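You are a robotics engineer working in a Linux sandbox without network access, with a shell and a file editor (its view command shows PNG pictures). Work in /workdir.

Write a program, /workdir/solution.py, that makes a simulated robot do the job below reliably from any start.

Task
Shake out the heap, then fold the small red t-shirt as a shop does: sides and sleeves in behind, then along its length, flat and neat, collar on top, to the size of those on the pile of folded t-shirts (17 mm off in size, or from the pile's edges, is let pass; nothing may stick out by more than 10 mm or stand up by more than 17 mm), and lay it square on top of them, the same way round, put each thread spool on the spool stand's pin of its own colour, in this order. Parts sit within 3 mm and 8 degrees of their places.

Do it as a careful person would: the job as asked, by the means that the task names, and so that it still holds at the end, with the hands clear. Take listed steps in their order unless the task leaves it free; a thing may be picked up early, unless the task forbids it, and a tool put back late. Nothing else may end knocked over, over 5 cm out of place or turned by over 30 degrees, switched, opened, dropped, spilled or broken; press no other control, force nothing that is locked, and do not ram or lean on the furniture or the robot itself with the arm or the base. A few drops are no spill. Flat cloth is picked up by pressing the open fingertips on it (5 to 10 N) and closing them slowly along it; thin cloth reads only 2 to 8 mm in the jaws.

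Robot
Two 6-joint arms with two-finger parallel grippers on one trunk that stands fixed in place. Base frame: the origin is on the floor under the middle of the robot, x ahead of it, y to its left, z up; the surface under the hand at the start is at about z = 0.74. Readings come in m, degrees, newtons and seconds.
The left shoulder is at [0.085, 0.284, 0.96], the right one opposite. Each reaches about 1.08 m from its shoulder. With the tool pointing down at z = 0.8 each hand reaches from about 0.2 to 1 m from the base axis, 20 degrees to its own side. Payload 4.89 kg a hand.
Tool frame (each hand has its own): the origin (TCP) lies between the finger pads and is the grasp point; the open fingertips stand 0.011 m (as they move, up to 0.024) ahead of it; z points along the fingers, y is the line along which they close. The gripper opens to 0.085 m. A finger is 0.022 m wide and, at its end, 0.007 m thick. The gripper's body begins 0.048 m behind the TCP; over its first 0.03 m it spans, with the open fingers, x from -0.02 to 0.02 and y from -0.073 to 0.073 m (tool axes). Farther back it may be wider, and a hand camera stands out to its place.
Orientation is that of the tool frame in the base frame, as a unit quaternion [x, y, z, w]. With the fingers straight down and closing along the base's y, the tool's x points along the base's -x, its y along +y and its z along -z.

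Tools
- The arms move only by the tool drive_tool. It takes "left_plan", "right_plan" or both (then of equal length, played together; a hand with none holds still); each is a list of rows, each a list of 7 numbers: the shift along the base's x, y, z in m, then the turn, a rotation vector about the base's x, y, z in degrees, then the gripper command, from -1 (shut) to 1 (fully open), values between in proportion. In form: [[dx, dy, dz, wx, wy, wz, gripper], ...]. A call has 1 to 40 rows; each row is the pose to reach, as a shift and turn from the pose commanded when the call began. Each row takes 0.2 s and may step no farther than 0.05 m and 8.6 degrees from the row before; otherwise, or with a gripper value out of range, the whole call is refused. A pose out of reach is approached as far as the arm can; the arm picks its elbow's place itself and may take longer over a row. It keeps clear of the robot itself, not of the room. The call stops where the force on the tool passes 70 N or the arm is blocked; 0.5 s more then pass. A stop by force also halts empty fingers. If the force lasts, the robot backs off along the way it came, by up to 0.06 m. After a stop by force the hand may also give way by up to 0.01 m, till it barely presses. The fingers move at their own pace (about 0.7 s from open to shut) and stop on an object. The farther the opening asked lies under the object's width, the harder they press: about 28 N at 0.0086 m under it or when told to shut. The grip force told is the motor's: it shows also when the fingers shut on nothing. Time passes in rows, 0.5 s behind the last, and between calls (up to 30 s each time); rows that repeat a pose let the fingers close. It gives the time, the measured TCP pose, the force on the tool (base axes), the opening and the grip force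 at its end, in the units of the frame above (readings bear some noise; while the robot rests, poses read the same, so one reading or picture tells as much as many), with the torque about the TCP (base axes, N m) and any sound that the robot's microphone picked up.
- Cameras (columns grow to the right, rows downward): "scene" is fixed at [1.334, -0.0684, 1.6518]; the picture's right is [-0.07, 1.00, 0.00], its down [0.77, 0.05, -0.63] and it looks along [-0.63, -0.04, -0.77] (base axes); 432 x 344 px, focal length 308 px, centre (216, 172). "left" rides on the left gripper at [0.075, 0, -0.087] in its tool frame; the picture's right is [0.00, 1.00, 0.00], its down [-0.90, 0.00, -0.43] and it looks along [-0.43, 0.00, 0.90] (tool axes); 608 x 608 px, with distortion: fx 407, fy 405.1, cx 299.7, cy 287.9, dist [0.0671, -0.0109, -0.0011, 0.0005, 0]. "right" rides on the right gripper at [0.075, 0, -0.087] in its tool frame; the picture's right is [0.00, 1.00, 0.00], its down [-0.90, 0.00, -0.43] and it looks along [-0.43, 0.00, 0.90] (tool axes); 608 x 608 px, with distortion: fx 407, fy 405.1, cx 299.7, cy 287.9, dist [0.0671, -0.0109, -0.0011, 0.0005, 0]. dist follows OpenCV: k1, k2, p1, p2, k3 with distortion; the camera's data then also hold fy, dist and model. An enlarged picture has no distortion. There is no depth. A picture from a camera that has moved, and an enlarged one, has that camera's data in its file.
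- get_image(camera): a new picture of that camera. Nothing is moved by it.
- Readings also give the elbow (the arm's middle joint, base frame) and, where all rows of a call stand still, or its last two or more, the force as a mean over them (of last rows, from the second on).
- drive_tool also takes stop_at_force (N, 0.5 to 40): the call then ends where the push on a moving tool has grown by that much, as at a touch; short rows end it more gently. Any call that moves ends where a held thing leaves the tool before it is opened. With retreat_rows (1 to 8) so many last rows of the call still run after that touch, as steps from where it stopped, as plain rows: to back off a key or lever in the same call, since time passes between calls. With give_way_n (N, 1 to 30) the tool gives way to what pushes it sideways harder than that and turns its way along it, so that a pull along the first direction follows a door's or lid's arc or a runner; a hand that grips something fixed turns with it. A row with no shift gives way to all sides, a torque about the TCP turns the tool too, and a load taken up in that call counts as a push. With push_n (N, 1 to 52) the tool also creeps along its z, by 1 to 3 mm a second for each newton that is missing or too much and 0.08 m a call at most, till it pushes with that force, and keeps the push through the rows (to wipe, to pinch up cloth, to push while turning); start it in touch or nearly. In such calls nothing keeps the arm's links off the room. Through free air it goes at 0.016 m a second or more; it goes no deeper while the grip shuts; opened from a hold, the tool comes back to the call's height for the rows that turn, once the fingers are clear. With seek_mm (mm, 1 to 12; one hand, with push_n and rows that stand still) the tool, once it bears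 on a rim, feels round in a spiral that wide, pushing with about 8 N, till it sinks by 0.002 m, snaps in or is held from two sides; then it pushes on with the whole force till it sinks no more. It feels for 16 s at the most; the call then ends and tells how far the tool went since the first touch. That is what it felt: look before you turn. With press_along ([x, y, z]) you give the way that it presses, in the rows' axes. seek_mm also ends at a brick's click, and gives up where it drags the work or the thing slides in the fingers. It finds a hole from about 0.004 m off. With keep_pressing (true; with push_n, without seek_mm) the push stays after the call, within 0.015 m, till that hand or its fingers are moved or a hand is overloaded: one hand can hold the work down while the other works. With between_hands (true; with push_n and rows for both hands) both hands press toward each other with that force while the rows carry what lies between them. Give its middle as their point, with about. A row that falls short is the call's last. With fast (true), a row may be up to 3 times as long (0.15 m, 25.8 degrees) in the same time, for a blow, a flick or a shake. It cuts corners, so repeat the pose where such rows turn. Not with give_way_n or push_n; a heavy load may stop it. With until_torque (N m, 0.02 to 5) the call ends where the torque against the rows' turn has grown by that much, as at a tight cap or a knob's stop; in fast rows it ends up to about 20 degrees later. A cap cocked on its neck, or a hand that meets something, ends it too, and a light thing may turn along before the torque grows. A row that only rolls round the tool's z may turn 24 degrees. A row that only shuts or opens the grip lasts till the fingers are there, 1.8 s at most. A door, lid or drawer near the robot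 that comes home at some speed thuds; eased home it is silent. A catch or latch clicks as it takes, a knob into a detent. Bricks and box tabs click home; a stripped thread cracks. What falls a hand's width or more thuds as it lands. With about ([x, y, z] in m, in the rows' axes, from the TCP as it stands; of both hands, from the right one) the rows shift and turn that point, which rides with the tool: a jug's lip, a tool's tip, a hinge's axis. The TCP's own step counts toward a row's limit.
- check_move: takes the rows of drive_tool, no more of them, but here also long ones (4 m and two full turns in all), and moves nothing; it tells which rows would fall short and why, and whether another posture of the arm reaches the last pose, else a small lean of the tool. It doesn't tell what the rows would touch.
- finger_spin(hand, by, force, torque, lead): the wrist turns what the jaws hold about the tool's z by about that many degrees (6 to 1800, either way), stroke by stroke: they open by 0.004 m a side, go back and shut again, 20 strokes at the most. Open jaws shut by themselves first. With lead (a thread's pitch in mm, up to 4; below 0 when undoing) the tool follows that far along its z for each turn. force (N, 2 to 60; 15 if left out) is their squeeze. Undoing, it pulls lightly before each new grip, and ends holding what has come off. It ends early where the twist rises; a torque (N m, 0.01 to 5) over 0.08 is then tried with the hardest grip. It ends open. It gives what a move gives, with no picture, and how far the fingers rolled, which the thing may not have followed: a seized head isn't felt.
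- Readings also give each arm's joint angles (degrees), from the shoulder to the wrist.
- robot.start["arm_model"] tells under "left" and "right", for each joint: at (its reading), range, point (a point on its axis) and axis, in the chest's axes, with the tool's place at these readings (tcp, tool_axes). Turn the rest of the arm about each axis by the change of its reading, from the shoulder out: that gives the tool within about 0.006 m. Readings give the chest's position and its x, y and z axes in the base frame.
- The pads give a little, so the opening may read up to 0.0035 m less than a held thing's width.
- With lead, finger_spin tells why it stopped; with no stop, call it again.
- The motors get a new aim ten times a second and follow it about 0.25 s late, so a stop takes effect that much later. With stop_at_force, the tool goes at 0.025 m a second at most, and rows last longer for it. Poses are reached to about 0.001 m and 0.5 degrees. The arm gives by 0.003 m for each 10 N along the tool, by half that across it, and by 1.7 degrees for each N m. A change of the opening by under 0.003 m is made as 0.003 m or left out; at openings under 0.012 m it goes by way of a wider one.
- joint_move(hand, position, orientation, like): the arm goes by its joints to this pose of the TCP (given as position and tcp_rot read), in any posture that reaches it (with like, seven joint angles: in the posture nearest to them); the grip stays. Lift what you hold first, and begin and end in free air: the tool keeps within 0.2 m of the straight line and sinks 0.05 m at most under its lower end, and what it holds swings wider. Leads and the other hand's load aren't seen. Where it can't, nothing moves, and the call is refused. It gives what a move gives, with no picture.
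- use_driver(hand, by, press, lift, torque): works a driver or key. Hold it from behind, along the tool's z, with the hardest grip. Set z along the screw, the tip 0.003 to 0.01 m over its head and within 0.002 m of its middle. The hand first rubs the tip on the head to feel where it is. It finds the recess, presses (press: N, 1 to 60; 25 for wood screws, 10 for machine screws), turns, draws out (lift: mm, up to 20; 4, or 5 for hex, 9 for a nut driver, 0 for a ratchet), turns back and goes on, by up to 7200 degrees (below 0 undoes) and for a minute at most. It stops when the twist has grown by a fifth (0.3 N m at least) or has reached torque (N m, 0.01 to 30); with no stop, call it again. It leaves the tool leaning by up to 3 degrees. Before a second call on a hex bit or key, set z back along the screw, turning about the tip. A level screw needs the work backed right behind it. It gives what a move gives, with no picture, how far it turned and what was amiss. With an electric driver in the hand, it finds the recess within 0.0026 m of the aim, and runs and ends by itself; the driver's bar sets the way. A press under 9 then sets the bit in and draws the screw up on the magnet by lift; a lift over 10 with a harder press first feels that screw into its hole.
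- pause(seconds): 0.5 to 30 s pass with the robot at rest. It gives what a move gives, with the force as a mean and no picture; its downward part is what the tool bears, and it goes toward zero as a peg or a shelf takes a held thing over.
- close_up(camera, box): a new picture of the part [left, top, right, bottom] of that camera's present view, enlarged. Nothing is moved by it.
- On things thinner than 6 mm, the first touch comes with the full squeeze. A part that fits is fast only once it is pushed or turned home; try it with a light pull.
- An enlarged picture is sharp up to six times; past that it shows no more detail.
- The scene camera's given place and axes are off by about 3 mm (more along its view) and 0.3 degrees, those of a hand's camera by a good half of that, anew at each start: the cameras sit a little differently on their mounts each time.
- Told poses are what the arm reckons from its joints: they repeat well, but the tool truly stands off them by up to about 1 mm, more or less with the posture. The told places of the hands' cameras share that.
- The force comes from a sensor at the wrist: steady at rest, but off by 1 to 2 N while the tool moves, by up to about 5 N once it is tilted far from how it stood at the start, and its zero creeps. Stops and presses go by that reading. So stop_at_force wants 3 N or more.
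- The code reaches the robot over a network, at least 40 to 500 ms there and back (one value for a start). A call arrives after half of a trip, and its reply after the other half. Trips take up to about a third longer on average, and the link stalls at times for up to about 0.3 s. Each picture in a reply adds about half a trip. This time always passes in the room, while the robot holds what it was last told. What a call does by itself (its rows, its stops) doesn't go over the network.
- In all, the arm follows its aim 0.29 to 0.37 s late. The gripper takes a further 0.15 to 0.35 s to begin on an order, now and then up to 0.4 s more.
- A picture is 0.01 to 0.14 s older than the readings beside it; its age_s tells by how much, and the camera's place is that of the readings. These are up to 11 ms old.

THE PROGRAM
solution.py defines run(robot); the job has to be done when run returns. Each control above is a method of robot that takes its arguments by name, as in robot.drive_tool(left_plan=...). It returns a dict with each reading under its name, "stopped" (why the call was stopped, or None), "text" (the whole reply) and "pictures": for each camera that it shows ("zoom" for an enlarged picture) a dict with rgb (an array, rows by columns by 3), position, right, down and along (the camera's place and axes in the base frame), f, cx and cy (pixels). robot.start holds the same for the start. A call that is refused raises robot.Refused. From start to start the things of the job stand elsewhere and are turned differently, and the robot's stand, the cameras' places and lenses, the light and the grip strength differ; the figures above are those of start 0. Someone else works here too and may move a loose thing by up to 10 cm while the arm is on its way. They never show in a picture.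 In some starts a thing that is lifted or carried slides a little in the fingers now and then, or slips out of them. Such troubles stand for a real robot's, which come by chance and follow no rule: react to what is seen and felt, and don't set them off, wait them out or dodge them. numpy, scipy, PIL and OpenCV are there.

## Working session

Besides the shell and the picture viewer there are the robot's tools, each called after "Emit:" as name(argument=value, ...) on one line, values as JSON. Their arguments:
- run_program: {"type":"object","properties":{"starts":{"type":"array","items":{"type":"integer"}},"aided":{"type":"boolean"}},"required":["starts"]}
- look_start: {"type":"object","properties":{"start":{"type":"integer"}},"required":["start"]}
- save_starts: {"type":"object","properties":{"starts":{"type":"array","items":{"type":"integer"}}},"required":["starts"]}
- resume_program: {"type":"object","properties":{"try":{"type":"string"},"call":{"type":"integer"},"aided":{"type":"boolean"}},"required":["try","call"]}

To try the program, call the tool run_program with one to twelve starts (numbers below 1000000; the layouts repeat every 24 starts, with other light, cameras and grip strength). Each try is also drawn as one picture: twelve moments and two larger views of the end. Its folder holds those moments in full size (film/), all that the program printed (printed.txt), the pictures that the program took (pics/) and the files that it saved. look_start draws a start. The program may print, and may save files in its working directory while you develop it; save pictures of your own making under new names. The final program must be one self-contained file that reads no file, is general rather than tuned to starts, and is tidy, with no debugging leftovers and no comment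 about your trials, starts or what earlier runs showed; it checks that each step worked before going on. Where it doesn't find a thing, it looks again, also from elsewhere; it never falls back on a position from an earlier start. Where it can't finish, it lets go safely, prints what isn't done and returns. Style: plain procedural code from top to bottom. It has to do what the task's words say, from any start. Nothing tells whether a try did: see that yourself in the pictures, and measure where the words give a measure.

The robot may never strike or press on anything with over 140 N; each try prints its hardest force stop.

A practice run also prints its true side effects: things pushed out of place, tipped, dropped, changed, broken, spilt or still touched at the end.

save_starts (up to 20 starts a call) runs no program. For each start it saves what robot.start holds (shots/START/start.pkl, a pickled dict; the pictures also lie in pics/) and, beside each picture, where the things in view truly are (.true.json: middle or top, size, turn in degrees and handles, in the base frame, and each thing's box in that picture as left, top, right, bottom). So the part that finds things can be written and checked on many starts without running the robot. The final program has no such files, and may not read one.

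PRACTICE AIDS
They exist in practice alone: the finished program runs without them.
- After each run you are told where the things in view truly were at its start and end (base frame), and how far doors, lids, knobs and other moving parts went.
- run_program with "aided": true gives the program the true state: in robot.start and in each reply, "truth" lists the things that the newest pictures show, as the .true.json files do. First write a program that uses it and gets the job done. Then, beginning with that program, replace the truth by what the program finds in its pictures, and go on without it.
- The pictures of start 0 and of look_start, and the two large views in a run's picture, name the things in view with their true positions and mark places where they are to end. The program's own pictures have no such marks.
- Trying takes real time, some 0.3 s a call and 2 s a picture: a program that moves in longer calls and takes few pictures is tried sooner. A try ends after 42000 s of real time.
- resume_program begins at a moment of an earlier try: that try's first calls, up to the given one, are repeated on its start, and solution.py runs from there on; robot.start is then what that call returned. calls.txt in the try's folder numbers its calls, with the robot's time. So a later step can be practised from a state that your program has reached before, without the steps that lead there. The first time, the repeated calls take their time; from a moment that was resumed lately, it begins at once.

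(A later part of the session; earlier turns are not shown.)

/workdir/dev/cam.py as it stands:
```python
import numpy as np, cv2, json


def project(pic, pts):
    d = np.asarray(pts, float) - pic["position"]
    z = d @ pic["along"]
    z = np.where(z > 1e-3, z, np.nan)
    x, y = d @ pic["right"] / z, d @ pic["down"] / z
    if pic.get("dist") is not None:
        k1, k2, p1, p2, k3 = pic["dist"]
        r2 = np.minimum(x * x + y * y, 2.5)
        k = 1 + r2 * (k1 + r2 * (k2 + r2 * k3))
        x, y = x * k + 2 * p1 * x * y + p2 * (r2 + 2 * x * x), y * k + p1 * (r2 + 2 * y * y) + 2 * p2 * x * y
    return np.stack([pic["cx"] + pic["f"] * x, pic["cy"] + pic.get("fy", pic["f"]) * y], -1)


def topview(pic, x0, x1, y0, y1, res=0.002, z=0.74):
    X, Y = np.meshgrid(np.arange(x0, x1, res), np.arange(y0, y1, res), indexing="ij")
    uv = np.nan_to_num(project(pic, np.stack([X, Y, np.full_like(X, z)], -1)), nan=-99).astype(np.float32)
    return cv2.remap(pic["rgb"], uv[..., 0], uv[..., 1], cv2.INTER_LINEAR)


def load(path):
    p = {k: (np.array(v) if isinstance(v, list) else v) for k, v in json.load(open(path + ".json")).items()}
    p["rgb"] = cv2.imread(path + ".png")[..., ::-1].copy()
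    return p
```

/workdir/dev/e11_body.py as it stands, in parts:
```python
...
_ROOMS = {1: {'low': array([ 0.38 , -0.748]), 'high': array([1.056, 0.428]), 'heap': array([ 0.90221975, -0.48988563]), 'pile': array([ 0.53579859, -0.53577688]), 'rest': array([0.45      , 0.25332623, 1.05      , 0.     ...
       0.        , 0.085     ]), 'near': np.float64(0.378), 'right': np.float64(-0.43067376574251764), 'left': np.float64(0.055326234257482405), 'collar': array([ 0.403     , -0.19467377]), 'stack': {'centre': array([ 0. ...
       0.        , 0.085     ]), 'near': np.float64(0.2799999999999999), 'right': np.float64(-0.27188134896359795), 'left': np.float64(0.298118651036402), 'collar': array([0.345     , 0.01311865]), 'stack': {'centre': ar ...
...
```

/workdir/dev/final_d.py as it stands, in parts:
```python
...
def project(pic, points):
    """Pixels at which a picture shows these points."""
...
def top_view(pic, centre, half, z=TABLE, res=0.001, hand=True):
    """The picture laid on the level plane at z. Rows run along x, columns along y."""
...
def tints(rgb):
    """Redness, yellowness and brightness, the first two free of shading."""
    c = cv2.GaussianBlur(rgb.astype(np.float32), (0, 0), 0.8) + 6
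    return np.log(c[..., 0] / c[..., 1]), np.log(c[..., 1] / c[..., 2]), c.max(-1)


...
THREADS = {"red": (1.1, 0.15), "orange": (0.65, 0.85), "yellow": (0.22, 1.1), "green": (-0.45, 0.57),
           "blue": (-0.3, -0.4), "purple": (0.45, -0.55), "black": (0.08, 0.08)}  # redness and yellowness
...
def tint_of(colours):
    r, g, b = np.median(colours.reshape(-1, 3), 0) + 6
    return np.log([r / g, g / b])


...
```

Emit:
run_program(starts=[13,2,3,5,9,10,16,20], aided=true)

```text
start 13: the program ran to its end; ended at 565 s after 275 calls; force stops 0; side effects: none; picture: runs/035_start13/film.png
truly, at the start (base frame, m): small red t-shirt middle [0.929, -0.276, 0.772], its own corners (two of the hem, then the upper outer ends) [[0.851, -0.262, 0.741], [0.923, -0.271, 0.741], [0.954, -0.384, 0.741], [0.894, -0.189, 0.741]], the middle of its top edge [1.006, -0.318, 0.745], 21% lying open; red thread spool middle [0.528, 0.39, 0.767], turned 23.0 degrees; orange thread spool middle [0.627, 0.334, 0.767], turned 90.0 degrees; yellow thread spool middle [0.588, 0.466, 0.767], turned 94.0 degrees; green thread spool middle [0.518, 0.334, 0.767], turned 90.0 degrees; blue thread spool middle [0.456, 0.467, 0.752], turned 97.0 degrees; purple thread spool middle [0.627, 0.446, 0.767], turned 90.0 degrees; black thread spool middle [0.573, 0.39, 0.767], turned 90.0 degrees; grey sewing board middle [0.655, 0.39, 0.744], turned -90.0 degrees; spool stand middle [0.747, 0.39, 0.77], turned -90.0 degrees; folded t-shirt middle [0.655, -0.317, 0.771], turned -119.0 degrees; folded t-shirt middle [0.663, -0.314, 0.75], turned -122.0 degrees
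truly, at the end (base frame, m): small red t-shirt middle [0.929, -0.276, 0.772], its own corners (two of the hem, then the upper outer ends) [[0.851, -0.262, 0.741], [0.923, -0.271, 0.741], [0.954, -0.384, 0.741], [0.894, -0.189, 0.741]], the middle of its top edge [1.006, -0.318, 0.745], 21% lying open; red thread spool middle [0.707, 0.444, 0.781], turned 116.0 degrees; orange thread spool middle [0.707, 0.391, 0.781], turned -135.0 degrees; yellow thread spool middle [0.706, 0.336, 0.781], turned 94.0 degrees; green thread spool middle [0.747, 0.418, 0.781], turned 44.0 degrees; blue thread spool middle [0.747, 0.363, 0.781], turned -171.0 degrees; purple thread spool middle [0.787, 0.444, 0.781], turned 95.0 degrees; black thread spool middle [0.787, 0.336, 0.781], turned -28.0 degrees; grey sewing board middle [0.655, 0.39, 0.744], turned -90.0 degrees; spool stand middle [0.747, 0.39, 0.77], turned -90.0 degrees; folded t-shirt middle [0.655, -0.317, 0.771], turned -119.0 degrees; folded t-shirt middle [0.663, -0.314, 0.75], turned -122.0 degrees
Done.

start 2: the program ran to its end; ended at 586 s after 367 calls; force stops 0; side effects: none; picture: runs/035_start2/film.png
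truly, at the start (base frame, m): small red t-shirt middle [0.798, -0.351, 0.772], its own corners (two of the hem, then the upper outer ends) [[0.724, -0.322, 0.741], [0.794, -0.345, 0.741], [0.803, -0.461, 0.741], [0.78, -0.258, 0.741]], the middle of its top edge [0.866, -0.406, 0.745], 20% lying open; red thread spool middle [0.346, 0.407, 0.767], turned -92.0 degrees; orange thread spool middle [0.477, 0.334, 0.767], turned 90.0 degrees; yellow thread spool middle [0.423, 0.446, 0.767], turned 90.0 degrees; green thread spool middle [0.311, 0.328, 0.752], turned -89.0 degrees; blue thread spool middle [0.345, 0.495, 0.752], turned 12.0 degrees; purple thread spool middle [0.477, 0.446, 0.767], turned 90.0 degrees; black thread spool middle [0.455, 0.378, 0.767], turned 111.0 degrees; spool stand middle [0.597, 0.39, 0.77], turned -90.0 degrees; grey sewing board middle [0.505, 0.39, 0.744], turned -90.0 degrees
truly, at the end (base frame, m): small red t-shirt middle [0.798, -0.351, 0.772], its own corners (two of the hem, then the upper outer ends) [[0.724, -0.322, 0.741], [0.794, -0.345, 0.741], [0.803, -0.461, 0.741], [0.78, -0.258, 0.741]], the middle of its top edge [0.866, -0.406, 0.745], 20% lying open; red thread spool middle [0.557, 0.442, 0.781], turned -93.0 degrees; orange thread spool middle [0.556, 0.387, 0.781], turned -103.0 degrees; yellow thread spool middle [0.556, 0.334, 0.781], turned -72.0 degrees; green thread spool middle [0.597, 0.414, 0.781], turned -36.0 degrees; blue thread spool middle [0.595, 0.361, 0.781], turned 36.0 degrees; purple thread spool middle [0.637, 0.442, 0.781], turned 72.0 degrees; black thread spool middle [0.636, 0.333, 0.781], turned 108.0 degrees; folded t-shirt middle [0.492, -0.361, 0.771], turned -95.0 degrees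; grey sewing board middle [0.505, 0.39, 0.744], turned -90.0 degrees; spool stand middle [0.596, 0.388, 0.77], turned -90.0 degrees; folded t-shirt middle [0.502, -0.363, 0.75], turned -98.0 degrees
Done.

start 3: the program ran to its end; ended at 222 s after 143 calls; force stops 0; side effects: none; picture: runs/035_start3/film.png
truly, at the start (base frame, m): small red t-shirt middle [1.033, -0.452, 0.772], its own corners (two of the hem, then the upper outer ends) [[0.956, -0.433, 0.741], [1.027, -0.447, 0.741], [1.051, -0.561, 0.741], [1.003, -0.362, 0.741]], the middle of its top edge [1.106, -0.498, 0.745], 20% lying open; red thread spool middle [0.618, 0.34, 0.767], turned 90.0 degrees; orange thread spool middle [0.7, 0.211, 0.758], turned -24.0 degrees; yellow thread spool middle [0.687, 0.417, 0.767], turned -72.0 degrees; green thread spool middle [0.578, 0.25, 0.758], turned -122.0 degrees; blue thread spool middle [0.618, 0.396, 0.767], turned 90.0 degrees; purple thread spool middle [0.727, 0.396, 0.767], turned 90.0 degrees; black thread spool middle [0.673, 0.34, 0.767], turned 90.0 degrees; grey sewing board middle [0.755, 0.34, 0.744], turned -90.0 degrees; spool stand middle [0.847, 0.34, 0.77], turned -90.0 degrees; folded t-shirt middle [0.771, -0.403, 0.771], turned -81.0 degrees; folded t-shirt middle [0.782, -0.391, 0.75], turned -83.0 degrees
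truly, at the end (base frame, m): small red t-shirt middle [1.033, -0.452, 0.772], its own corners (two of the hem, then the upper outer ends) [[0.956, -0.433, 0.741], [1.027, -0.447, 0.741], [1.051, -0.561, 0.741], [1.003, -0.362, 0.741]], the middle of its top edge [1.106, -0.498, 0.745], 20% lying open; red thread spool middle [0.807, 0.394, 0.781], turned 90.0 degrees; orange thread spool middle [0.807, 0.34, 0.781], turned -24.0 degrees; yellow thread spool middle [0.807, 0.286, 0.781], turned -72.0 degrees; green thread spool middle [0.847, 0.367, 0.781], turned -122.0 degrees; blue thread spool middle [0.847, 0.312, 0.781], turned 90.0 degrees; purple thread spool middle [0.887, 0.394, 0.781], turned 90.0 degrees; black thread spool middle [0.888, 0.286, 0.781], turned 90.0 degrees; grey sewing board middle [0.755, 0.34, 0.744], turned -90.0 degrees; spool stand middle [0.847, 0.34, 0.77], turned -90.0 degrees
Done.

start 5: the program ran to its end; ended at 739 s after 413 calls; force stops 0; side effects: none; picture: runs/035_start5/film.png
truly, at the start (base frame, m): small red t-shirt middle [0.797, -0.331, 0.772], its own corners (two of the hem, then the upper outer ends) [[0.72, -0.311, 0.741], [0.791, -0.326, 0.741], [0.814, -0.44, 0.741], [0.767, -0.241, 0.741]], the middle of its top edge [0.87, -0.378, 0.745], 21% lying open; red thread spool middle [0.341, 0.349, 0.767], turned 38.0 degrees; orange thread spool middle [0.475, 0.268, 0.752], turned -11.0 degrees; yellow thread spool middle [0.423, 0.446, 0.767], turned 90.0 degrees; green thread spool middle [0.316, 0.28, 0.752], turned 130.0 degrees; blue thread spool middle [0.345, 0.465, 0.767], turned -18.0 degrees; purple thread spool middle [0.477, 0.446, 0.767], turned 90.0 degrees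; black thread spool middle [0.423, 0.39, 0.767], turned 90.0 degrees; spool stand middle [0.597, 0.39, 0.77], turned -90.0 degrees; grey sewing board middle [0.505, 0.39, 0.744], turned -90.0 degrees; folded t-shirt middle [0.52, -0.34, 0.771], turned -81.0 degrees; folded t-shirt middle [0.531, -0.329, 0.75], turned -84.0 degrees
truly, at the end (base frame, m): small red t-shirt middle [0.797, -0.331, 0.772], its own corners (two of the hem, then the upper outer ends) [[0.72, -0.311, 0.741], [0.791, -0.326, 0.741], [0.814, -0.44, 0.741], [0.767, -0.241, 0.741]], the middle of its top edge [0.87, -0.378, 0.745], 21% lying open; red thread spool middle [0.557, 0.445, 0.781], turned -38.0 degrees; orange thread spool middle [0.558, 0.391, 0.781], turned -1.0 degrees; yellow thread spool middle [0.558, 0.337, 0.781], turned 91.0 degrees; green thread spool middle [0.598, 0.417, 0.781], turned 109.0 degrees; blue thread spool middle [0.564, 0.42, 0.775], turned -70.0 degrees; purple thread spool middle [0.637, 0.445, 0.781], turned -178.0 degrees; black thread spool middle [0.637, 0.336, 0.781], turned 90.0 degrees; grey sewing board middle [0.505, 0.39, 0.744], turned -90.0 degrees; spool stand middle [0.597, 0.39, 0.77], turned -90.0 degrees; folded t-shirt middle [0.52, -0.34, 0.771], turned -81.0 degrees; folded t-shirt middle [0.531, -0.329, 0.75], turned -84.0 degrees
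Not done: the spools on their pins (these spools are not on their pins: blue).

start 9: the program ran to its end; ended at 634 s after 358 calls; force stops 0; side effects: none; picture: runs/035_start9/film.png
truly, at the start (base frame, m): small red t-shirt middle [0.846, -0.639, 0.772], its own corners (two of the hem, then the upper outer ends) [[0.767, -0.635, 0.741], [0.84, -0.635, 0.741], [0.884, -0.743, 0.741], [0.8, -0.557, 0.741]], the middle of its top edge [0.927, -0.671, 0.745], 21% lying open; red thread spool middle [0.36, 0.137, 0.752], turned 94.0 degrees; orange thread spool middle [0.579, 0.014, 0.758], turned 126.0 degrees; yellow thread spool middle [0.473, 0.196, 0.767], turned 90.0 degrees; green thread spool middle [0.404, 0.089, 0.767], turned -138.0 degrees; blue thread spool middle [0.415, 0.224, 0.767], turned -48.0 degrees; purple thread spool middle [0.527, 0.196, 0.767], turned 90.0 degrees; black thread spool middle [0.484, 0.112, 0.767], turned -101.0 degrees; grey sewing board middle [0.555, 0.14, 0.744], turned -90.0 degrees; spool stand middle [0.647, 0.14, 0.77], turned -90.0 degrees
truly, at the end (base frame, m): small red t-shirt middle [0.846, -0.639, 0.772], its own corners (two of the hem, then the upper outer ends) [[0.767, -0.635, 0.741], [0.84, -0.635, 0.741], [0.884, -0.743, 0.741], [0.8, -0.557, 0.741]], the middle of its top edge [0.927, -0.671, 0.745], 21% lying open; red thread spool middle [0.638, 0.193, 0.775], turned 91.0 degrees; orange thread spool middle [0.612, 0.141, 0.781], turned 125.0 degrees; yellow thread spool middle [0.611, 0.088, 0.781], turned 88.0 degrees; green thread spool middle [0.652, 0.167, 0.781], turned 55.0 degrees; blue thread spool middle [0.651, 0.113, 0.781], turned -49.0 degrees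; purple thread spool middle [0.694, 0.193, 0.781], turned 88.0 degrees; black thread spool middle [0.69, 0.085, 0.781], turned -112.0 degrees; folded t-shirt middle [0.52, -0.608, 0.771], turned -66.0 degrees; grey sewing board middle [0.555, 0.14, 0.744], turned -90.0 degrees; folded t-shirt middle [0.528, -0.601, 0.75], turned -69.0 degrees; spool stand middle [0.652, 0.14, 0.77], turned -92.0 degrees
Not done: the spools on their pins (these spools are not on their pins: red).

start 10: the program ran to its end; ended at 372 s after 218 calls; force stops 0; side effects: none; picture: runs/035_start10/film.png
truly, at the start (base frame, m): small red t-shirt middle [0.926, -0.414, 0.772], its own corners (two of the hem, then the upper outer ends) [[0.848, -0.427, 0.741], [0.919, -0.412, 0.741], [0.985, -0.508, 0.741], [0.864, -0.343, 0.741]], the middle of its top edge [1.012, -0.429, 0.745], 21% lying open; red thread spool middle [0.468, 0.34, 0.767], turned 90.0 degrees; orange thread spool middle [0.517, 0.215, 0.758], turned 126.0 degrees; yellow thread spool middle [0.523, 0.455, 0.752], turned -170.0 degrees; green thread spool middle [0.43, 0.222, 0.752], turned -18.0 degrees; blue thread spool middle [0.481, 0.398, 0.767], turned -97.0 degrees; purple thread spool middle [0.577, 0.396, 0.767], turned 90.0 degrees; black thread spool middle [0.514, 0.29, 0.767], turned -142.0 degrees; grey sewing board middle [0.605, 0.34, 0.744], turned -90.0 degrees; spool stand middle [0.697, 0.34, 0.77], turned -90.0 degrees; folded t-shirt middle [0.577, -0.367, 0.771], turned -82.0 degrees; folded t-shirt middle [0.589, -0.357, 0.75], turned -85.0 degrees
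truly, at the end (base frame, m): small red t-shirt middle [0.926, -0.414, 0.772], its own corners (two of the hem, then the upper outer ends) [[0.848, -0.427, 0.741], [0.919, -0.412, 0.741], [0.985, -0.508, 0.741], [0.864, -0.343, 0.741]], the middle of its top edge [1.012, -0.429, 0.745], 21% lying open; red thread spool middle [0.657, 0.394, 0.781], turned 90.0 degrees; orange thread spool middle [0.658, 0.34, 0.781], turned 126.0 degrees; yellow thread spool middle [0.657, 0.286, 0.781], turned 66.0 degrees; green thread spool middle [0.696, 0.367, 0.781], turned -37.0 degrees; blue thread spool middle [0.697, 0.313, 0.781], turned 178.0 degrees; purple thread spool middle [0.737, 0.394, 0.781], turned 90.0 degrees; black thread spool middle [0.738, 0.286, 0.781], turned -144.0 degrees; grey sewing board middle [0.605, 0.34, 0.744], turned -90.0 degrees; spool stand middle [0.697, 0.34, 0.77], turned -90.0 degrees; folded t-shirt middle [0.577, -0.367, 0.771], turned -82.0 degrees; folded t-shirt middle [0.589, -0.357, 0.75], turned -85.0 degrees
Done.

start 16: the program ran to its end; ended at 457 s after 221 calls; force stops 0; side effects: none; picture: runs/035_start16/film.png
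truly, at the start (base frame, m): small red t-shirt middle [1.001, -0.394, 0.772], its own corners (two of the hem, then the upper outer ends) [[0.93, -0.428, 0.741], [0.994, -0.394, 0.741], [1.084, -0.467, 0.741], [0.921, -0.344, 0.741]], the middle of its top edge [1.087, -0.384, 0.745], 20% lying open; red thread spool middle [0.583, 0.262, 0.767], turned -76.0 degrees; orange thread spool middle [0.689, 0.235, 0.767], turned 177.0 degrees; yellow thread spool middle [0.623, 0.346, 0.767], turned 90.0 degrees; green thread spool middle [0.614, 0.177, 0.752], turned 6.0 degrees; blue thread spool middle [0.511, 0.372, 0.752], turned -79.0 degrees; purple thread spool middle [0.677, 0.346, 0.767], turned 90.0 degrees; black thread spool middle [0.635, 0.257, 0.767], turned -14.0 degrees; grey sewing board middle [0.705, 0.29, 0.744], turned -90.0 degrees; spool stand middle [0.797, 0.29, 0.77], turned -90.0 degrees; folded t-shirt middle [0.646, -0.43, 0.771], turned -106.0 degrees; folded t-shirt middle [0.656, -0.429, 0.75], turned -108.0 degrees
truly, at the end (base frame, m): small red t-shirt middle [1.001, -0.394, 0.772], its own corners (two of the hem, then the upper outer ends) [[0.93, -0.428, 0.741], [0.994, -0.394, 0.741], [1.084, -0.467, 0.741], [0.921, -0.344, 0.741]], the middle of its top edge [1.087, -0.384, 0.745], 20% lying open; red thread spool middle [0.757, 0.344, 0.781], turned -72.0 degrees; orange thread spool middle [0.838, 0.236, 0.781], turned -108.0 degrees; yellow thread spool middle [0.757, 0.236, 0.781], turned 90.0 degrees; green thread spool middle [0.798, 0.316, 0.781], turned 180.0 degrees; blue thread spool middle [0.797, 0.263, 0.781], turned 0.0 degrees; purple thread spool middle [0.837, 0.344, 0.781], turned 90.0 degrees; black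 thread spool middle [0.758, 0.29, 0.781], turned 62.0 degrees; grey sewing board middle [0.705, 0.29, 0.744], turned -90.0 degrees; spool stand middle [0.797, 0.29, 0.77], turned -90.0 degrees; folded t-shirt middle [0.646, -0.43, 0.771], turned -106.0 degrees; folded t-shirt middle [0.656, -0.429, 0.75], turned -108.0 degrees
Done.

start 20: the program ran to its end; ended at 543 s after 337 calls; force stops 0; side effects: none; picture: runs/035_start20/film.png
truly, at the start (base frame, m): small red t-shirt middle [0.741, -0.751, 0.772], its own corners (two of the hem, then the upper outer ends) [[0.667, -0.779, 0.741], [0.734, -0.75, 0.741], [0.818, -0.831, 0.741], [0.666, -0.694, 0.741]], the middle of its top edge [0.828, -0.748, 0.745], 21% lying open; red thread spool middle [0.318, 0.04, 0.767], turned 90.0 degrees; orange thread spool middle [0.506, -0.071, 0.758], turned -130.0 degrees; yellow thread spool middle [0.373, 0.096, 0.767], turned 90.0 degrees; green thread spool middle [0.291, -0.012, 0.767], turned 158.0 degrees; blue thread spool middle [0.311, 0.109, 0.767], turned -151.0 degrees; purple thread spool middle [0.427, 0.096, 0.767], turned 90.0 degrees; black thread spool middle [0.407, 0.048, 0.767], turned -8.0 degrees; spool stand middle [0.547, 0.04, 0.77], turned -90.0 degrees; grey sewing board middle [0.455, 0.04, 0.744], turned -90.0 degrees; folded t-shirt middle [0.39, -0.686, 0.771], turned -76.0 degrees; folded t-shirt middle [0.4, -0.673, 0.75], turned -79.0 degrees
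truly, at the end (base frame, m): small red t-shirt middle [0.741, -0.751, 0.772], its own corners (two of the hem, then the upper outer ends) [[0.667, -0.779, 0.741], [0.734, -0.75, 0.741], [0.818, -0.831, 0.741], [0.666, -0.694, 0.741]], the middle of its top edge [0.828, -0.748, 0.745], 21% lying open; red thread spool middle [0.496, 0.092, 0.781], turned 93.0 degrees; orange thread spool middle [0.499, 0.038, 0.781], turned -68.0 degrees; yellow thread spool middle [0.502, -0.016, 0.781], turned 93.0 degrees; green thread spool middle [0.575, 0.07, 0.775], turned 82.0 degrees; blue thread spool middle [0.54, 0.014, 0.781], turned -148.0 degrees; purple thread spool middle [0.576, 0.096, 0.781], turned 93.0 degrees; black thread spool middle [0.581, -0.012, 0.781], turned 140.0 degrees; folded t-shirt middle [0.39, -0.686, 0.771], turned -76.0 degrees; folded t-shirt middle [0.4, -0.673, 0.75], turned -79.0 degrees; grey sewing board middle [0.455, 0.04, 0.744], turned -90.0 degrees; spool stand middle [0.539, 0.04, 0.77], turned -87.0 degrees
Not done: the spools on their pins (these spools are not on their pins: green).
```

```bash
cd /workdir && cp dev/final_d.py solution.py; for n in 16 13; do echo == $n; grep -h "^DROP\|^TAKE\|^colour\|^lying\|^inserted\|^sought\|^discs" runs/035_start$n/log.txt | cut -c1-170 | sed 's/np.float64//g; s/array//g'; done
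```

```text
== 16
discs [('yellow', [0.27000001072883606, 1.4700000286102295]), ('orange', [0.7599999904632568, 1.3700000047683716]), ('red', [1.309999942779541, 0.20000000298023224]), ('b
TAKE True 0.7656 0.025 [0. 0. 0.]
colour orange [0.74 1.05] [((0.04), 'orange'), ((0.52), 'yellow')] grip [0. 0. 0.]
DROP orange 0.6 [0.759 0.269 0.833]
TAKE True 0.7656 0.025 [0. 0. 0.]
colour purple [ 0.5  -0.58] [((0.02), 'purple'), ((0.69), 'red')] grip [0. 0. 0.]
inserted to 0.778
TAKE True 0.7656 0.025 [-75.   0.  -0.]
colour orange [0.27 0.29] [((0.11), 'orange'), ((0.24), 'yellow')] grip [-75.   0.  -0.]
inserted to 0.7777
TAKE True 0.7656 0.025 [0. 0. 0.]
colour yellow [0.77 1.05] [((0.03), 'orange'), ((0.55), 'yellow')] grip [0. 0. 0.]
DROP yellow 0.45 [0.711 0.263 0.832]
TAKE True 0.7656 0.025 [0. 0. 0.]
colour yellow [0.31 1.49] [((0.03), 'yellow'), ((0.65), 'orange')] grip [0. 0. 0.]
inserted to 0.7778
TAKE True 0.7656 0.025 [0. 0. 0.]
colour red [1.31 0.21] [((0.05), 'red'), ((0.91), 'orange')] grip [0. 0. 0.]
inserted to 0.7752
lying 0.7 (([0.51142438, 0.3725187 ]), 9)
TAKE True 0.753 0.036 [-81.   0.  -0.]
lying again 0.79 (([0.629     , 0.00338801]), 54) [0.628      0.00338801] 53.739255008629286
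TAKE True 0.753 0.025 [ 54. -29. -40.]
TAKE True 0.7656 0.025 [0. 0. 0.]
colour blue [-0.39 -0.41] [((0.07), 'blue'), ((0.66), 'purple')] grip [0. 0. 0.]
inserted to 0.7867
lying 0.77 (([0.61426062, 0.17776053]), 96)
TAKE True 0.7474 0.025 [-84.   0.  -0.]
lying again 0.82 (([0.629     , 0.00338801]), 54) [0.628      0.00338801] 53.739255008629286
TAKE True 0.753 0.025 [ 54. -29. -40.]
TAKE True 0.7656 0.025 [0. 0. 0.]
colour green [-0.54  0.69] [((0.03), 'green'), ((0.7), 'yellow')] grip [0. 0. 0.]
inserted to 0.7871
lying 0.75 (([0.61800494, 0.23560529]), 18)
TAKE False 0.7486 0.025 [18.  0.  0.]
lying again 0.82 (([0.628     , 0.00238801]), 54) [0.628      0.00338801] 53.739255008629286
TAKE True 0.753 0.025 [ 54. -29. -40.]
TAKE True 0.7656 0.025 [0. 0. 0.]
colour black [0.74 1.06] [((0.06), 'orange'), ((0.52), 'yellow')] grip [0. 0. 0.]
DROP black 1.38 [0.84  0.237 0.83 ]
lying 0.79 (([0.92152334, 0.18495066]), 120)
TAKE True 0.753 0.036 [30.  0.  0.]
lying again 0.83 (([0.628     , 0.00338801]), 54) [0.628      0.00338801] 53.739255008629286
TAKE True 0.753 0.025 [ 54. -29. -40.]
TAKE True 0.7656 0.025 [0. 0. 0.]
colour black [0.72 1.03] [((0.05), 'orange'), ((0.5), 'yellow')] grip [0. 0. 0.]
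inserted to 0.7872
== 13
discs [('yellow', [0.28999999165534973, 2.0199999809265137]), ('orange', [0.7599999904632568, 1.4700000286102295]), ('red', [1.399999976158142, 0.3400000035762787]), ('bl
TAKE True 0.7656 0.025 [0. 0. 0.]
colour orange [0.83 1.16] [((0.04), 'orange'), ((0.59), 'yellow')] grip [0. 0. 0.]
DROP orange 0.57 [0.701 0.366 0.833]
TAKE True 0.7656 0.025 [0. 0. 0.]
colour purple [ 0.58 -0.51] [((0.13), 'purple'), ((0.62), 'red')] grip [0. 0. 0.]
DROP purple 1.27 [0.805 0.444 0.832]
TAKE True 0.7786 0.025 [0. 0. 0.]
colour purple [ 0.6  -0.56] [((0.12), 'purple'), ((0.67), 'red')] grip [0. 0. 0.]
inserted to 0.7767
TAKE True 0.7656 0.025 [0. 0. 0.]
colour black [0.24 0.19] [((0.2), 'black'), ((0.21), 'orange')] grip [0. 0. 0.]
DROP black 1.25 [0.807 0.335 0.832]
TAKE True 0.7656 0.025 [0. 0. 0.]
colour yellow [0.41 1.82] [((0.15), 'yellow'), ((0.77), 'orange')] grip [0. 0. 0.]
inserted to 0.7778
TAKE True 0.7656 0.025 [0. 0. 0.]
colour red [1.44 0.34] [((0.16), 'red'), ((0.94), 'orange')] grip [0. 0. 0.]
DROP red 1.07 [0.749 0.444 0.835]
TAKE True 0.7786 0.025 [-45.   0.  -0.]
colour red [1.56 0.51] [((0.33), 'red'), ((0.93), 'orange')] grip [-45.   0.  -0.]
inserted to 0.7772
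TAKE True 0.7656 0.025 [0. 0. 0.]
colour green [-0.41  0.83] [((0.22), 'green'), ((0.59), 'yellow')] grip [0. 0. 0.]
DROP green 1.2 [0.773 0.417 0.833]
lying 0.68 (([0.45633725, 0.46705695]), 6)
TAKE True 0.7474 0.025 [6. 0. 0.]
lying again 0.76 (([0.578     , 0.15475661]), 63) [0.578      0.15475661] 62.86762958269257
TAKE True 0.753 0.025 [ 63. -23. -45.]
TAKE True 0.7656 0.025 [0. 0. 0.]
colour blue [-0.34 -0.41] [((0.03), 'blue'), ((0.61), 'purple')] grip [0. 0. 0.]
DROP blue 0.88 [0.771 0.338 0.835]
lying 0.76 (([0.60319976, 0.34053506]), 174)
TAKE True 0.753 0.036 [84.  0.  0.]
lying again 0.82 (([0.579     , 0.15375661]), 63) [0.578      0.15475661] 62.86762958269257
TAKE True 0.753 0.025 [ 63. -23. -45.]
TAKE True 0.7656 0.025 [0. 0. 0.]
colour orange [0.73 0.99] [((0.02), 'orange'), ((0.52), 'yellow')] grip [0. 0. 0.]
inserted to 0.7871
lying 0.8 (([0.85155361, 0.37255388]), 54)
TAKE True 0.753 0.036 [-36.   0.  -0.]
lying again 0.8 (([0.579     , 0.15475661]), 63) [0.578      0.15475661] 62.86762958269257
TAKE True 0.753 0.025 [ 63. -23. -45.]
TAKE True 0.7656 0.025 [0. 0. 0.]
colour black [0.07 0.19] [((0.11), 'black'), ((0.22), 'green')] grip [0. 0. 0.]
inserted to 0.7867
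lying 0.78 (([0.88153809, 0.44773122]), 24)
TAKE True 0.7474 0.025 [24.  0.  0.]
lying again 0.81 (([0.578     , 0.15375661]), 63) [0.578      0.15475661] 62.86762958269257
TAKE True 0.753 0.025 [ 63. -23. -45.]
TAKE True 0.7656 0.025 [0. 0. 0.]
colour green [-0.47  0.66] [((0.05), 'green'), ((0.62), 'yellow')] grip [0. 0. 0.]
inserted to 0.7865
lying 0.67 (([0.74259075, 0.31887471]), 15)
TAKE True 0.7694 0.025 [15.  0.  0.]
lying again 0.8 (([0.579     , 0.15575661]), 63) [0.578      0.15475661] 62.86762958269257
TAKE True 0.753 0.025 [ 63. -23. -45.]
TAKE True 0.7656 0.025 [0. 0. 0.]
colour blue [-0.34 -0.41] [((0.03), 'blue'), ((0.61), 'purple')] grip [0. 0. 0.]
inserted to 0.7872
```

```bash
cd /workdir && for n in 5 9 20 2; do echo == $n; grep -h "^DROP\|^TAKE False\|^colour\|^lying [0-9]" runs/035_start$n/log.txt | sed 's/np.float64//g; s/array//g; s/^colour \([a-z]*\).*/\1/' | cut -c1-60 | sed -E 's/([0-9]\.[0-9]{3})[0-9]+/\1/g' | tr '\n' ';' | cut -c1-2300; echo; done
```

```text
== 5
purple;DROP purple 0.59 [0.602 0.446 0.833];black;yellow;DROP yellow 0.78 [0.568 0.36  0.834];yellow;red;blue;DROP blue 0.71 [0.561 0.393 0.834];lying 0.73 (([0.315, 0.280]), 39);green;lying 0.74 (([0.475, 0.268]), 81);orange;DROP orange 0.51 [0.565 0.249 0.833];lying 0.66 (([0.616 , 0.537]), 135);purple;lying 0.76 (([0.481, 0.204]), 33);orange;orange;lying 0.63 (([0.562, 0.421]), 18);TAKE False 0.799 0.036 [-72.   0.  -0.];lying 0.64 (([0.562, 0.420]), 18);TAKE False 0.799 0.036 [-72.   0.  -0.];lying 0.63 (([0.562, 0.421]), 18);TAKE False 0.799 0.025 [18.  0.  0.];lying 0.63 (([0.562, 0.421]), 18);TAKE False 0.799 0.036 [-72.   0.  -0.];lying 0.63 (([0.563, 0.421]), 18);TAKE False 0.799 0.036 [-72.   0.  -0.];lying 0.64 (([0.563, 0.420]), 18);TAKE False 0.799 0.025 [18.  0.  0.];lying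 0.64 (([0.562, 0.420]), 18);TAKE False 0.798 0.036 [-72.   0.  -0.];lying 0.63 (([0.563 , 0.421]), 18);TAKE False 0.799 0.036 [-72.   0.  -0.];lying 0.63 (([0.563, 0.421]), 18);TAKE False 0.799 0.025 [18.  0.  0.];lying 0.63 (([0.563, 0.420]), 18);TAKE False 0.799 0.036 [-72.   0.  -0.];lying 0.63 (([0.562, 0.420]), 18);TAKE False 0.799 0.036 [-72.   0.  -0.];lying 0.64 (([0.563, 0.421]), 18);TAKE False 0.799 0.025 [18.  0.  0.];lying 0.63 (([0.563 , 0.421]), 18);TAKE False 0.799 0.036 [-72.   0.  -0.];lying 0.64 (([0.563, 0.421]), 18);TAKE False 0.799 0.036 [-72.   0.  -0.];lying 0.63 (([0.562, 0.421]), 18);TAKE False 0.799 0.025 [18.  0.  0.];lying 0.64 (([0.562, 0.420]), 18);TAKE False 0.799 0.036 [-72.   0.  -0.];lying 0.63 (([0.563, 0.421]), 18);TAKE False 0.799 0.036 [-72.   0.  -0.];lying 0.63 (([0.563, 0.421]), 18);TAKE False 0.799 0.025 [18.  0.  0.];lying 0.63 (([0.563, 0.421]), 18);TAKE False 0.799 0.036 [-72.   0.  -0.];lying 0.63 (([0.563, 0.421]), 18);TAKE False 0.799 0.036 [-72.   0.  -0.];lying 0.64 (([0.562  , 0.420]), 18);TAKE False 0.799 0.025 [18.  0.  0.];lying 0.63 (([0.563, 0.421]), 18);TAKE False 0.799 0.036 [-72.   0.  -0.];lying 0.63 (([0.563, 0.421]), 18);TAKE False 0.799 0.036 [-72.   0.  -0.];lying 0.63 (([0.563, 0.420]), 18);TAKE False 0.799 0.025 [18.  0.  0.];

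== 9
purple;black;yellow;orange;blue;green;DROP green 0.58 [0.573 0.134 0.833];lying 0.8 (([0.429, 0.126]), 54);green;lying 0.76 (([0.360, 0.136]), 3);red;DROP red 1.02 [0.654 0.194 0.835];lying 0.7 (([0.632, 0.192]), 6);TAKE False 0.791 0.036 [-84.   0.  -0.];lying 0.7 (([0.632, 0.192 ]), 6);TAKE False 0.791 0.036 [-84.   0.  -0.];lying 0.7 (([0.632 , 0.193]), 3);TAKE False 0.799 0.025 [3. 0. 0.];lying 0.69 (([0.632 , 0.192]), 6);TAKE False 0.791 0.036 [-84.   0.  -0.];lying 0.69 (([0.632, 0.193]), 6);TAKE False 0.791 0.036 [-84.   0.  -0.];lying 0.7 (([0.632, 0.192]), 6);TAKE False 0.799 0.025 [6. 0. 0.];lying 0.71 (([0.631, 0.192]), 6);TAKE False 0.789 0.036 [-84.   0.  -0.];lying 0.7 (([0.632, 0.193]), 3);TAKE False 0.791 0.036 [-87.   0.  -0.];lying 0.71 (([0.632, 0.193]), 6);TAKE False 0.799 0.025 [6. 0. 0.];lying 0.69 (([0.632, 0.193]), 6);TAKE False 0.791 0.036 [-84.   0.  -0.];lying 0.71 (([0.631, 0.193]), 3);TAKE False 0.789 0.036 [-87.   0.  -0.];lying 0.71 (([0.633, 0.193]), 3);TAKE False 0.799 0.025 [3. 0. 0.];lying 0.71 (([0.633, 0.194]), 3);TAKE False 0.791 0.036 [-87.   0.  -0.];lying 0.7 (([0.633, 0.193]), 6);TAKE False 0.790 0.036 [-84.   0.  -0.];lying 0.72 (([0.633, 0.193]), 3);TAKE False 0.799 0.025 [3. 0. 0.];lying 0.71 (([0.633, 0.194]), 3);TAKE False 0.791 0.036 [-87.   0.  -0.];lying 0.72 (([0.633, 0.193]), 3);TAKE False 0.790 0.036 [-87.   0.  -0.];lying 0.72 (([0.633, 0.194 ]), 3);TAKE False 0.799 0.025 [3. 0. 0.];lying 0.69 (([0.633, 0.193]), 3);TAKE False 0.788 0.036 [-87.   0.  -0.];lying 0.69 (([0.634, 0.193]), 3);TAKE False 0.791 0.036 [-87.   0.  -0.];lying 0.71 (([0.634, 0.194]), 3);TAKE False 0.799 0.025 [3. 0. 0.];lying 0.7 (([0.634 , 0.194]), 3);TAKE False 0.789 0.036 [-87.   0.  -0.];lying 0.73 (([0.636, 0.193]), 3);TAKE False 0.791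 0.036 [-87.   0.  -0.];lying 0.72 (([0.636, 0.194]), 3);TAKE False 0.799 0.025 [3. 0. 0.];lying 0.72 (([0.636, 0.194]), 3);TAKE False 0.791 0.036 [-87.   0.  -0.];lying 0.71 (([0.636, 0.194]), 3);TAKE False 0.789 0.036 [-87.   0.  -0.];lying 0.71 (([0.637 , 0.194]), 3);TAKE False 0.799 0.025 [3. 0. 0.];

== 20
orange;DROP orange 0.72 [0.543 0.008 0.834];purple;black;DROP black 1.03 [ 0.633 -0.016  0.835];black;orange;yellow;red;DROP red 0.74 [0.495 0.08  0.834];red;blue;green;DROP green 1.35 [0.554 0.066 0.831];lying 0.69 (([0.586, 0.067]), 171);TAKE False 0.779 0.036 [81.  0.  0.];lying 0.68 (([0.584, 0.068]), 171);TAKE False 0.799 0.025 [-9.  0. -0.];lying 0.69 (([0.585, 0.068 ]), 171);TAKE False 0.782 0.036 [81.  0.  0.];lying 0.69 (([0.584 , 0.068]), 171);TAKE False 0.784 0.036 [81.  0.  0.];lying 0.68 (([0.584, 0.068]), 171);TAKE False 0.799 0.025 [-9.  0. -0.];lying 0.69 (([0.584, 0.068]), 171);TAKE False 0.782 0.036 [81.  0.  0.];lying 0.68 (([0.584, 0.068 ]), 171);TAKE False 0.782 0.036 [81.  0.  0.];lying 0.68 (([0.583, 0.068]), 171);TAKE False 0.799 0.025 [-9.  0. -0.];lying 0.68 (([0.583, 0.068]), 171);TAKE False 0.782 0.036 [81.  0.  0.];lying 0.69 (([0.583, 0.069]), 171);TAKE False 0.781 0.036 [81.  0.  0.];lying 0.7 (([0.581, 0.069]), 171);TAKE False 0.799 0.025 [-9.  0. -0.];lying 0.69 (([0.581, 0.068]), 171);TAKE False 0.782 0.036 [81.  0.  0.];lying 0.69 (([0.581 , 0.069]), 171);TAKE False 0.784 0.036 [81.  0.  0.];lying 0.7 (([0.581, 0.069 ]), 171);TAKE False 0.799 0.025 [-9.  0. -0.];lying 0.68 (([0.581, 0.069]), 171);TAKE False 0.780 0.036 [81.  0.  0.];lying 0.68 (([0.581, 0.069]), 171);TAKE False 0.783 0.036 [81.  0.  0.];lying 0.69 (([0.580, 0.069]), 171);TAKE False 0.799 0.025 [-9.  0. -0.];lying 0.7 (([0.580, 0.069]), 171);TAKE False 0.781 0.036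 [81.  0.  0.];lying 0.69 (([0.580, 0.069]), 171);TAKE False 0.780 0.036 [81.  0.  0.];lying 0.69 (([0.579, 0.069]), 171);TAKE False 0.799 0.025 [-9.  0. -0.];lying 0.67 (([0.579, 0.069]), 171);TAKE False 0.779 0.036 [81.  0.  0.];lying 0.68 (([0.579, 0.069]), 171);TAKE False 0.779 0.036 [81.  0.  0.];lying 0.69 (([0.578, 0.068]), 171);TAKE False 0.799 0.025 [-9.  0. -0.];lying 0.69 (([0.578, 0.069]), 171);TAKE False 0.780 0.036 [81.  0.  0.];lying 0.67 (([0.577, 0.069]), 171);TAKE False 0.780 0.036 [81.  0.  0.];lying 0.68 (([0.576, 0.069]), 174);TAKE False 0.799 0.025 [-6.  0. -0.];

== 2
orange;DROP orange 0.99 [0.604 0.388 0.836];orange;purple;DROP purple 1.15 [0.666 0.442 0.833];black;yellow;DROP yellow 1.28 [0.57  0.335 0.832];red;lying 0.74 (([0.309, 0.328]), 0);green;DROP green 1.22 [0.617 0.417 0.832];lying 0.75 (([0.344, 0.494 ]), 102);blue;DROP blue 1.08 [0.635 0.362 0.834];green;lying 0.77 (([0.722, 0.367]), 90);blue;lying 0.5 None;lying 0.8 (([0.626, 0.095]), 174);blue;green;black;yellow;lying 0.5 None;lying 0.5 None;green;blue;black;lying 0.74 (([0.824, 0.442]), 0);lying 0.73 (([0.772, 0.408]), 9);purple;
```

```bash
cd /workdir && md5sum solution.py dev/final_d.py && cat > dev/t39.py <<'E'
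import sys,glob,json; sys.path[:0]=['/workdir/dev','/workdir']; sys.dont_write_bytecode=True
import numpy as np, cv2, final_d as S
from cam import load
out=[]
for f in sorted(glob.glob('/workdir/runs/0[23]*/pics/*_left.json')):
    j=json.load(open(f))
    if 'position' not in j or abs(j['position'][2]-0.941)>0.004: continue
    p=load(f[:-5])
    y=p['right']; z=-0.43*p['down']+0.9*p['along']; z/=np.linalg.norm(z); x=np.cross(y,z)
    tip=p['position']-0.075*x+(0.087+0.0237)*z
    pts=[tip+b*y+0.0115*x+[0,0,h] for b in np.linspace(-.004,.004,7) for h in np.linspace(-.006,.006,7)]
    px=S.project(p,np.array(pts)).astype(int); c=p['rgb'][px[:,1],px[:,0]]
    t=S.tint_of(c); out.append((f[14:-10],t,np.median(c,0).max(),px.mean(0)))
import pickle; pickle.dump(out,open('/tmp/tints.pkl','wb')); print(len(out))
E
python3 dev/t39.py && python3 - <<'E'
import sys,pickle; sys.path[:0]=['/workdir/dev']; sys.dont_write_bytecode=True
import numpy as np, final_d as S
out=pickle.load(open('/tmp/tints.pkl','rb'))
def un(t,c,lo):
    g=np.array(S.THREADS['black']); f=np.array(S.THREADS[c])-g; s=(t-g)@f/max(f@f,1e-6)
    return np.linalg.norm(t-g-np.clip(s,lo,1.6)*f),s
by={}
for f,t,b,px in out:
    r=sorted((un(t,c,0.8)[0],c) for c in S.THREADS); c=r[0][1]
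    r4=sorted((un(t,k,0.4)[0],k) for k in S.THREADS if k!=c)
    by.setdefault(c,[]).append((*t,b,un(t,c,0.8)[1],r[0][0],r[1][0]-r[0][0],r4[0][0]-un(t,c,0.4)[0]))
np.set_printoptions(precision=2,suppress=True,linewidth=150)
print('cols: red yel bright share miss margin(0.8) margin(0.4)')
for c,v in by.items(): v=np.array(v); print(c,len(v),'min',v.min(0),'max',v.max(0))
E
```

```text
50e7eb5ad374c472f75781fbd3993d75  solution.py
50e7eb5ad374c472f75781fbd3993d75  dev/final_d.py
502
cols: red yel bright share miss margin(0.8) margin(0.4)
purple 72 min [ 0.37 -0.64 43.    0.79  0.01  0.4   0.33] max [ 0.69 -0.41 97.    1.15  0.25  0.78  0.71]
black 75 min [ 0.03  0.07 15.    0.    0.02  0.2  -0.18] max [  0.28   0.29 130.     0.     0.28   0.49   0.24]
orange 78 min [ 0.61  0.91 75.    1.03  0.    0.3   0.3 ] max [  0.99   1.23 214.     1.51   0.12   0.69   0.69]
red 64 min [ 1.16  0.13 49.    1.07  0.    0.48  0.48] max [  1.58   0.56 147.     1.48   0.38   1.02   1.02]
green 72 min [-0.58  0.58 25.    1.02  0.    0.24  0.21] max [-0.29  0.88 91.    1.28  0.27  0.79  0.73]
yellow 73 min [ 0.23  1.27 86.    1.16  0.01  0.43  0.43] max [  0.56   1.95 193.     1.86   0.34   0.77   0.77]
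blue 68 min [-0.41 -0.53 36.    0.84  0.    0.44  0.39] max [ -0.2   -0.27 110.     1.26   0.13   0.76   0.71]
```

```bash
cd /workdir && python3 - <<'E'
import sys,glob,json; sys.path[:0]=['/workdir/dev']; sys.dont_write_bytecode=True
import numpy as np, cv2, final_d as S
from cam import load
ims=[]
for n,c in ((5,(0.597,0.39)),(9,(0.652,0.14)),(20,(0.54,0.04))):
    fs=[f for f in sorted(glob.glob('runs/035_start%d/pics/*_left.json'%n)) if 'true' not in f and abs(json.load(open(f))['position'][2]-1.04)<0.01]
    p=load(fs[-1][:-5]); ims.append(S.top_view(p,c,0.1,0.7745,0.0005)['rgb'][...,::-1])
cv2.imwrite('view/stuck.png',np.hstack(ims))
E
```

```text
(no output)
```

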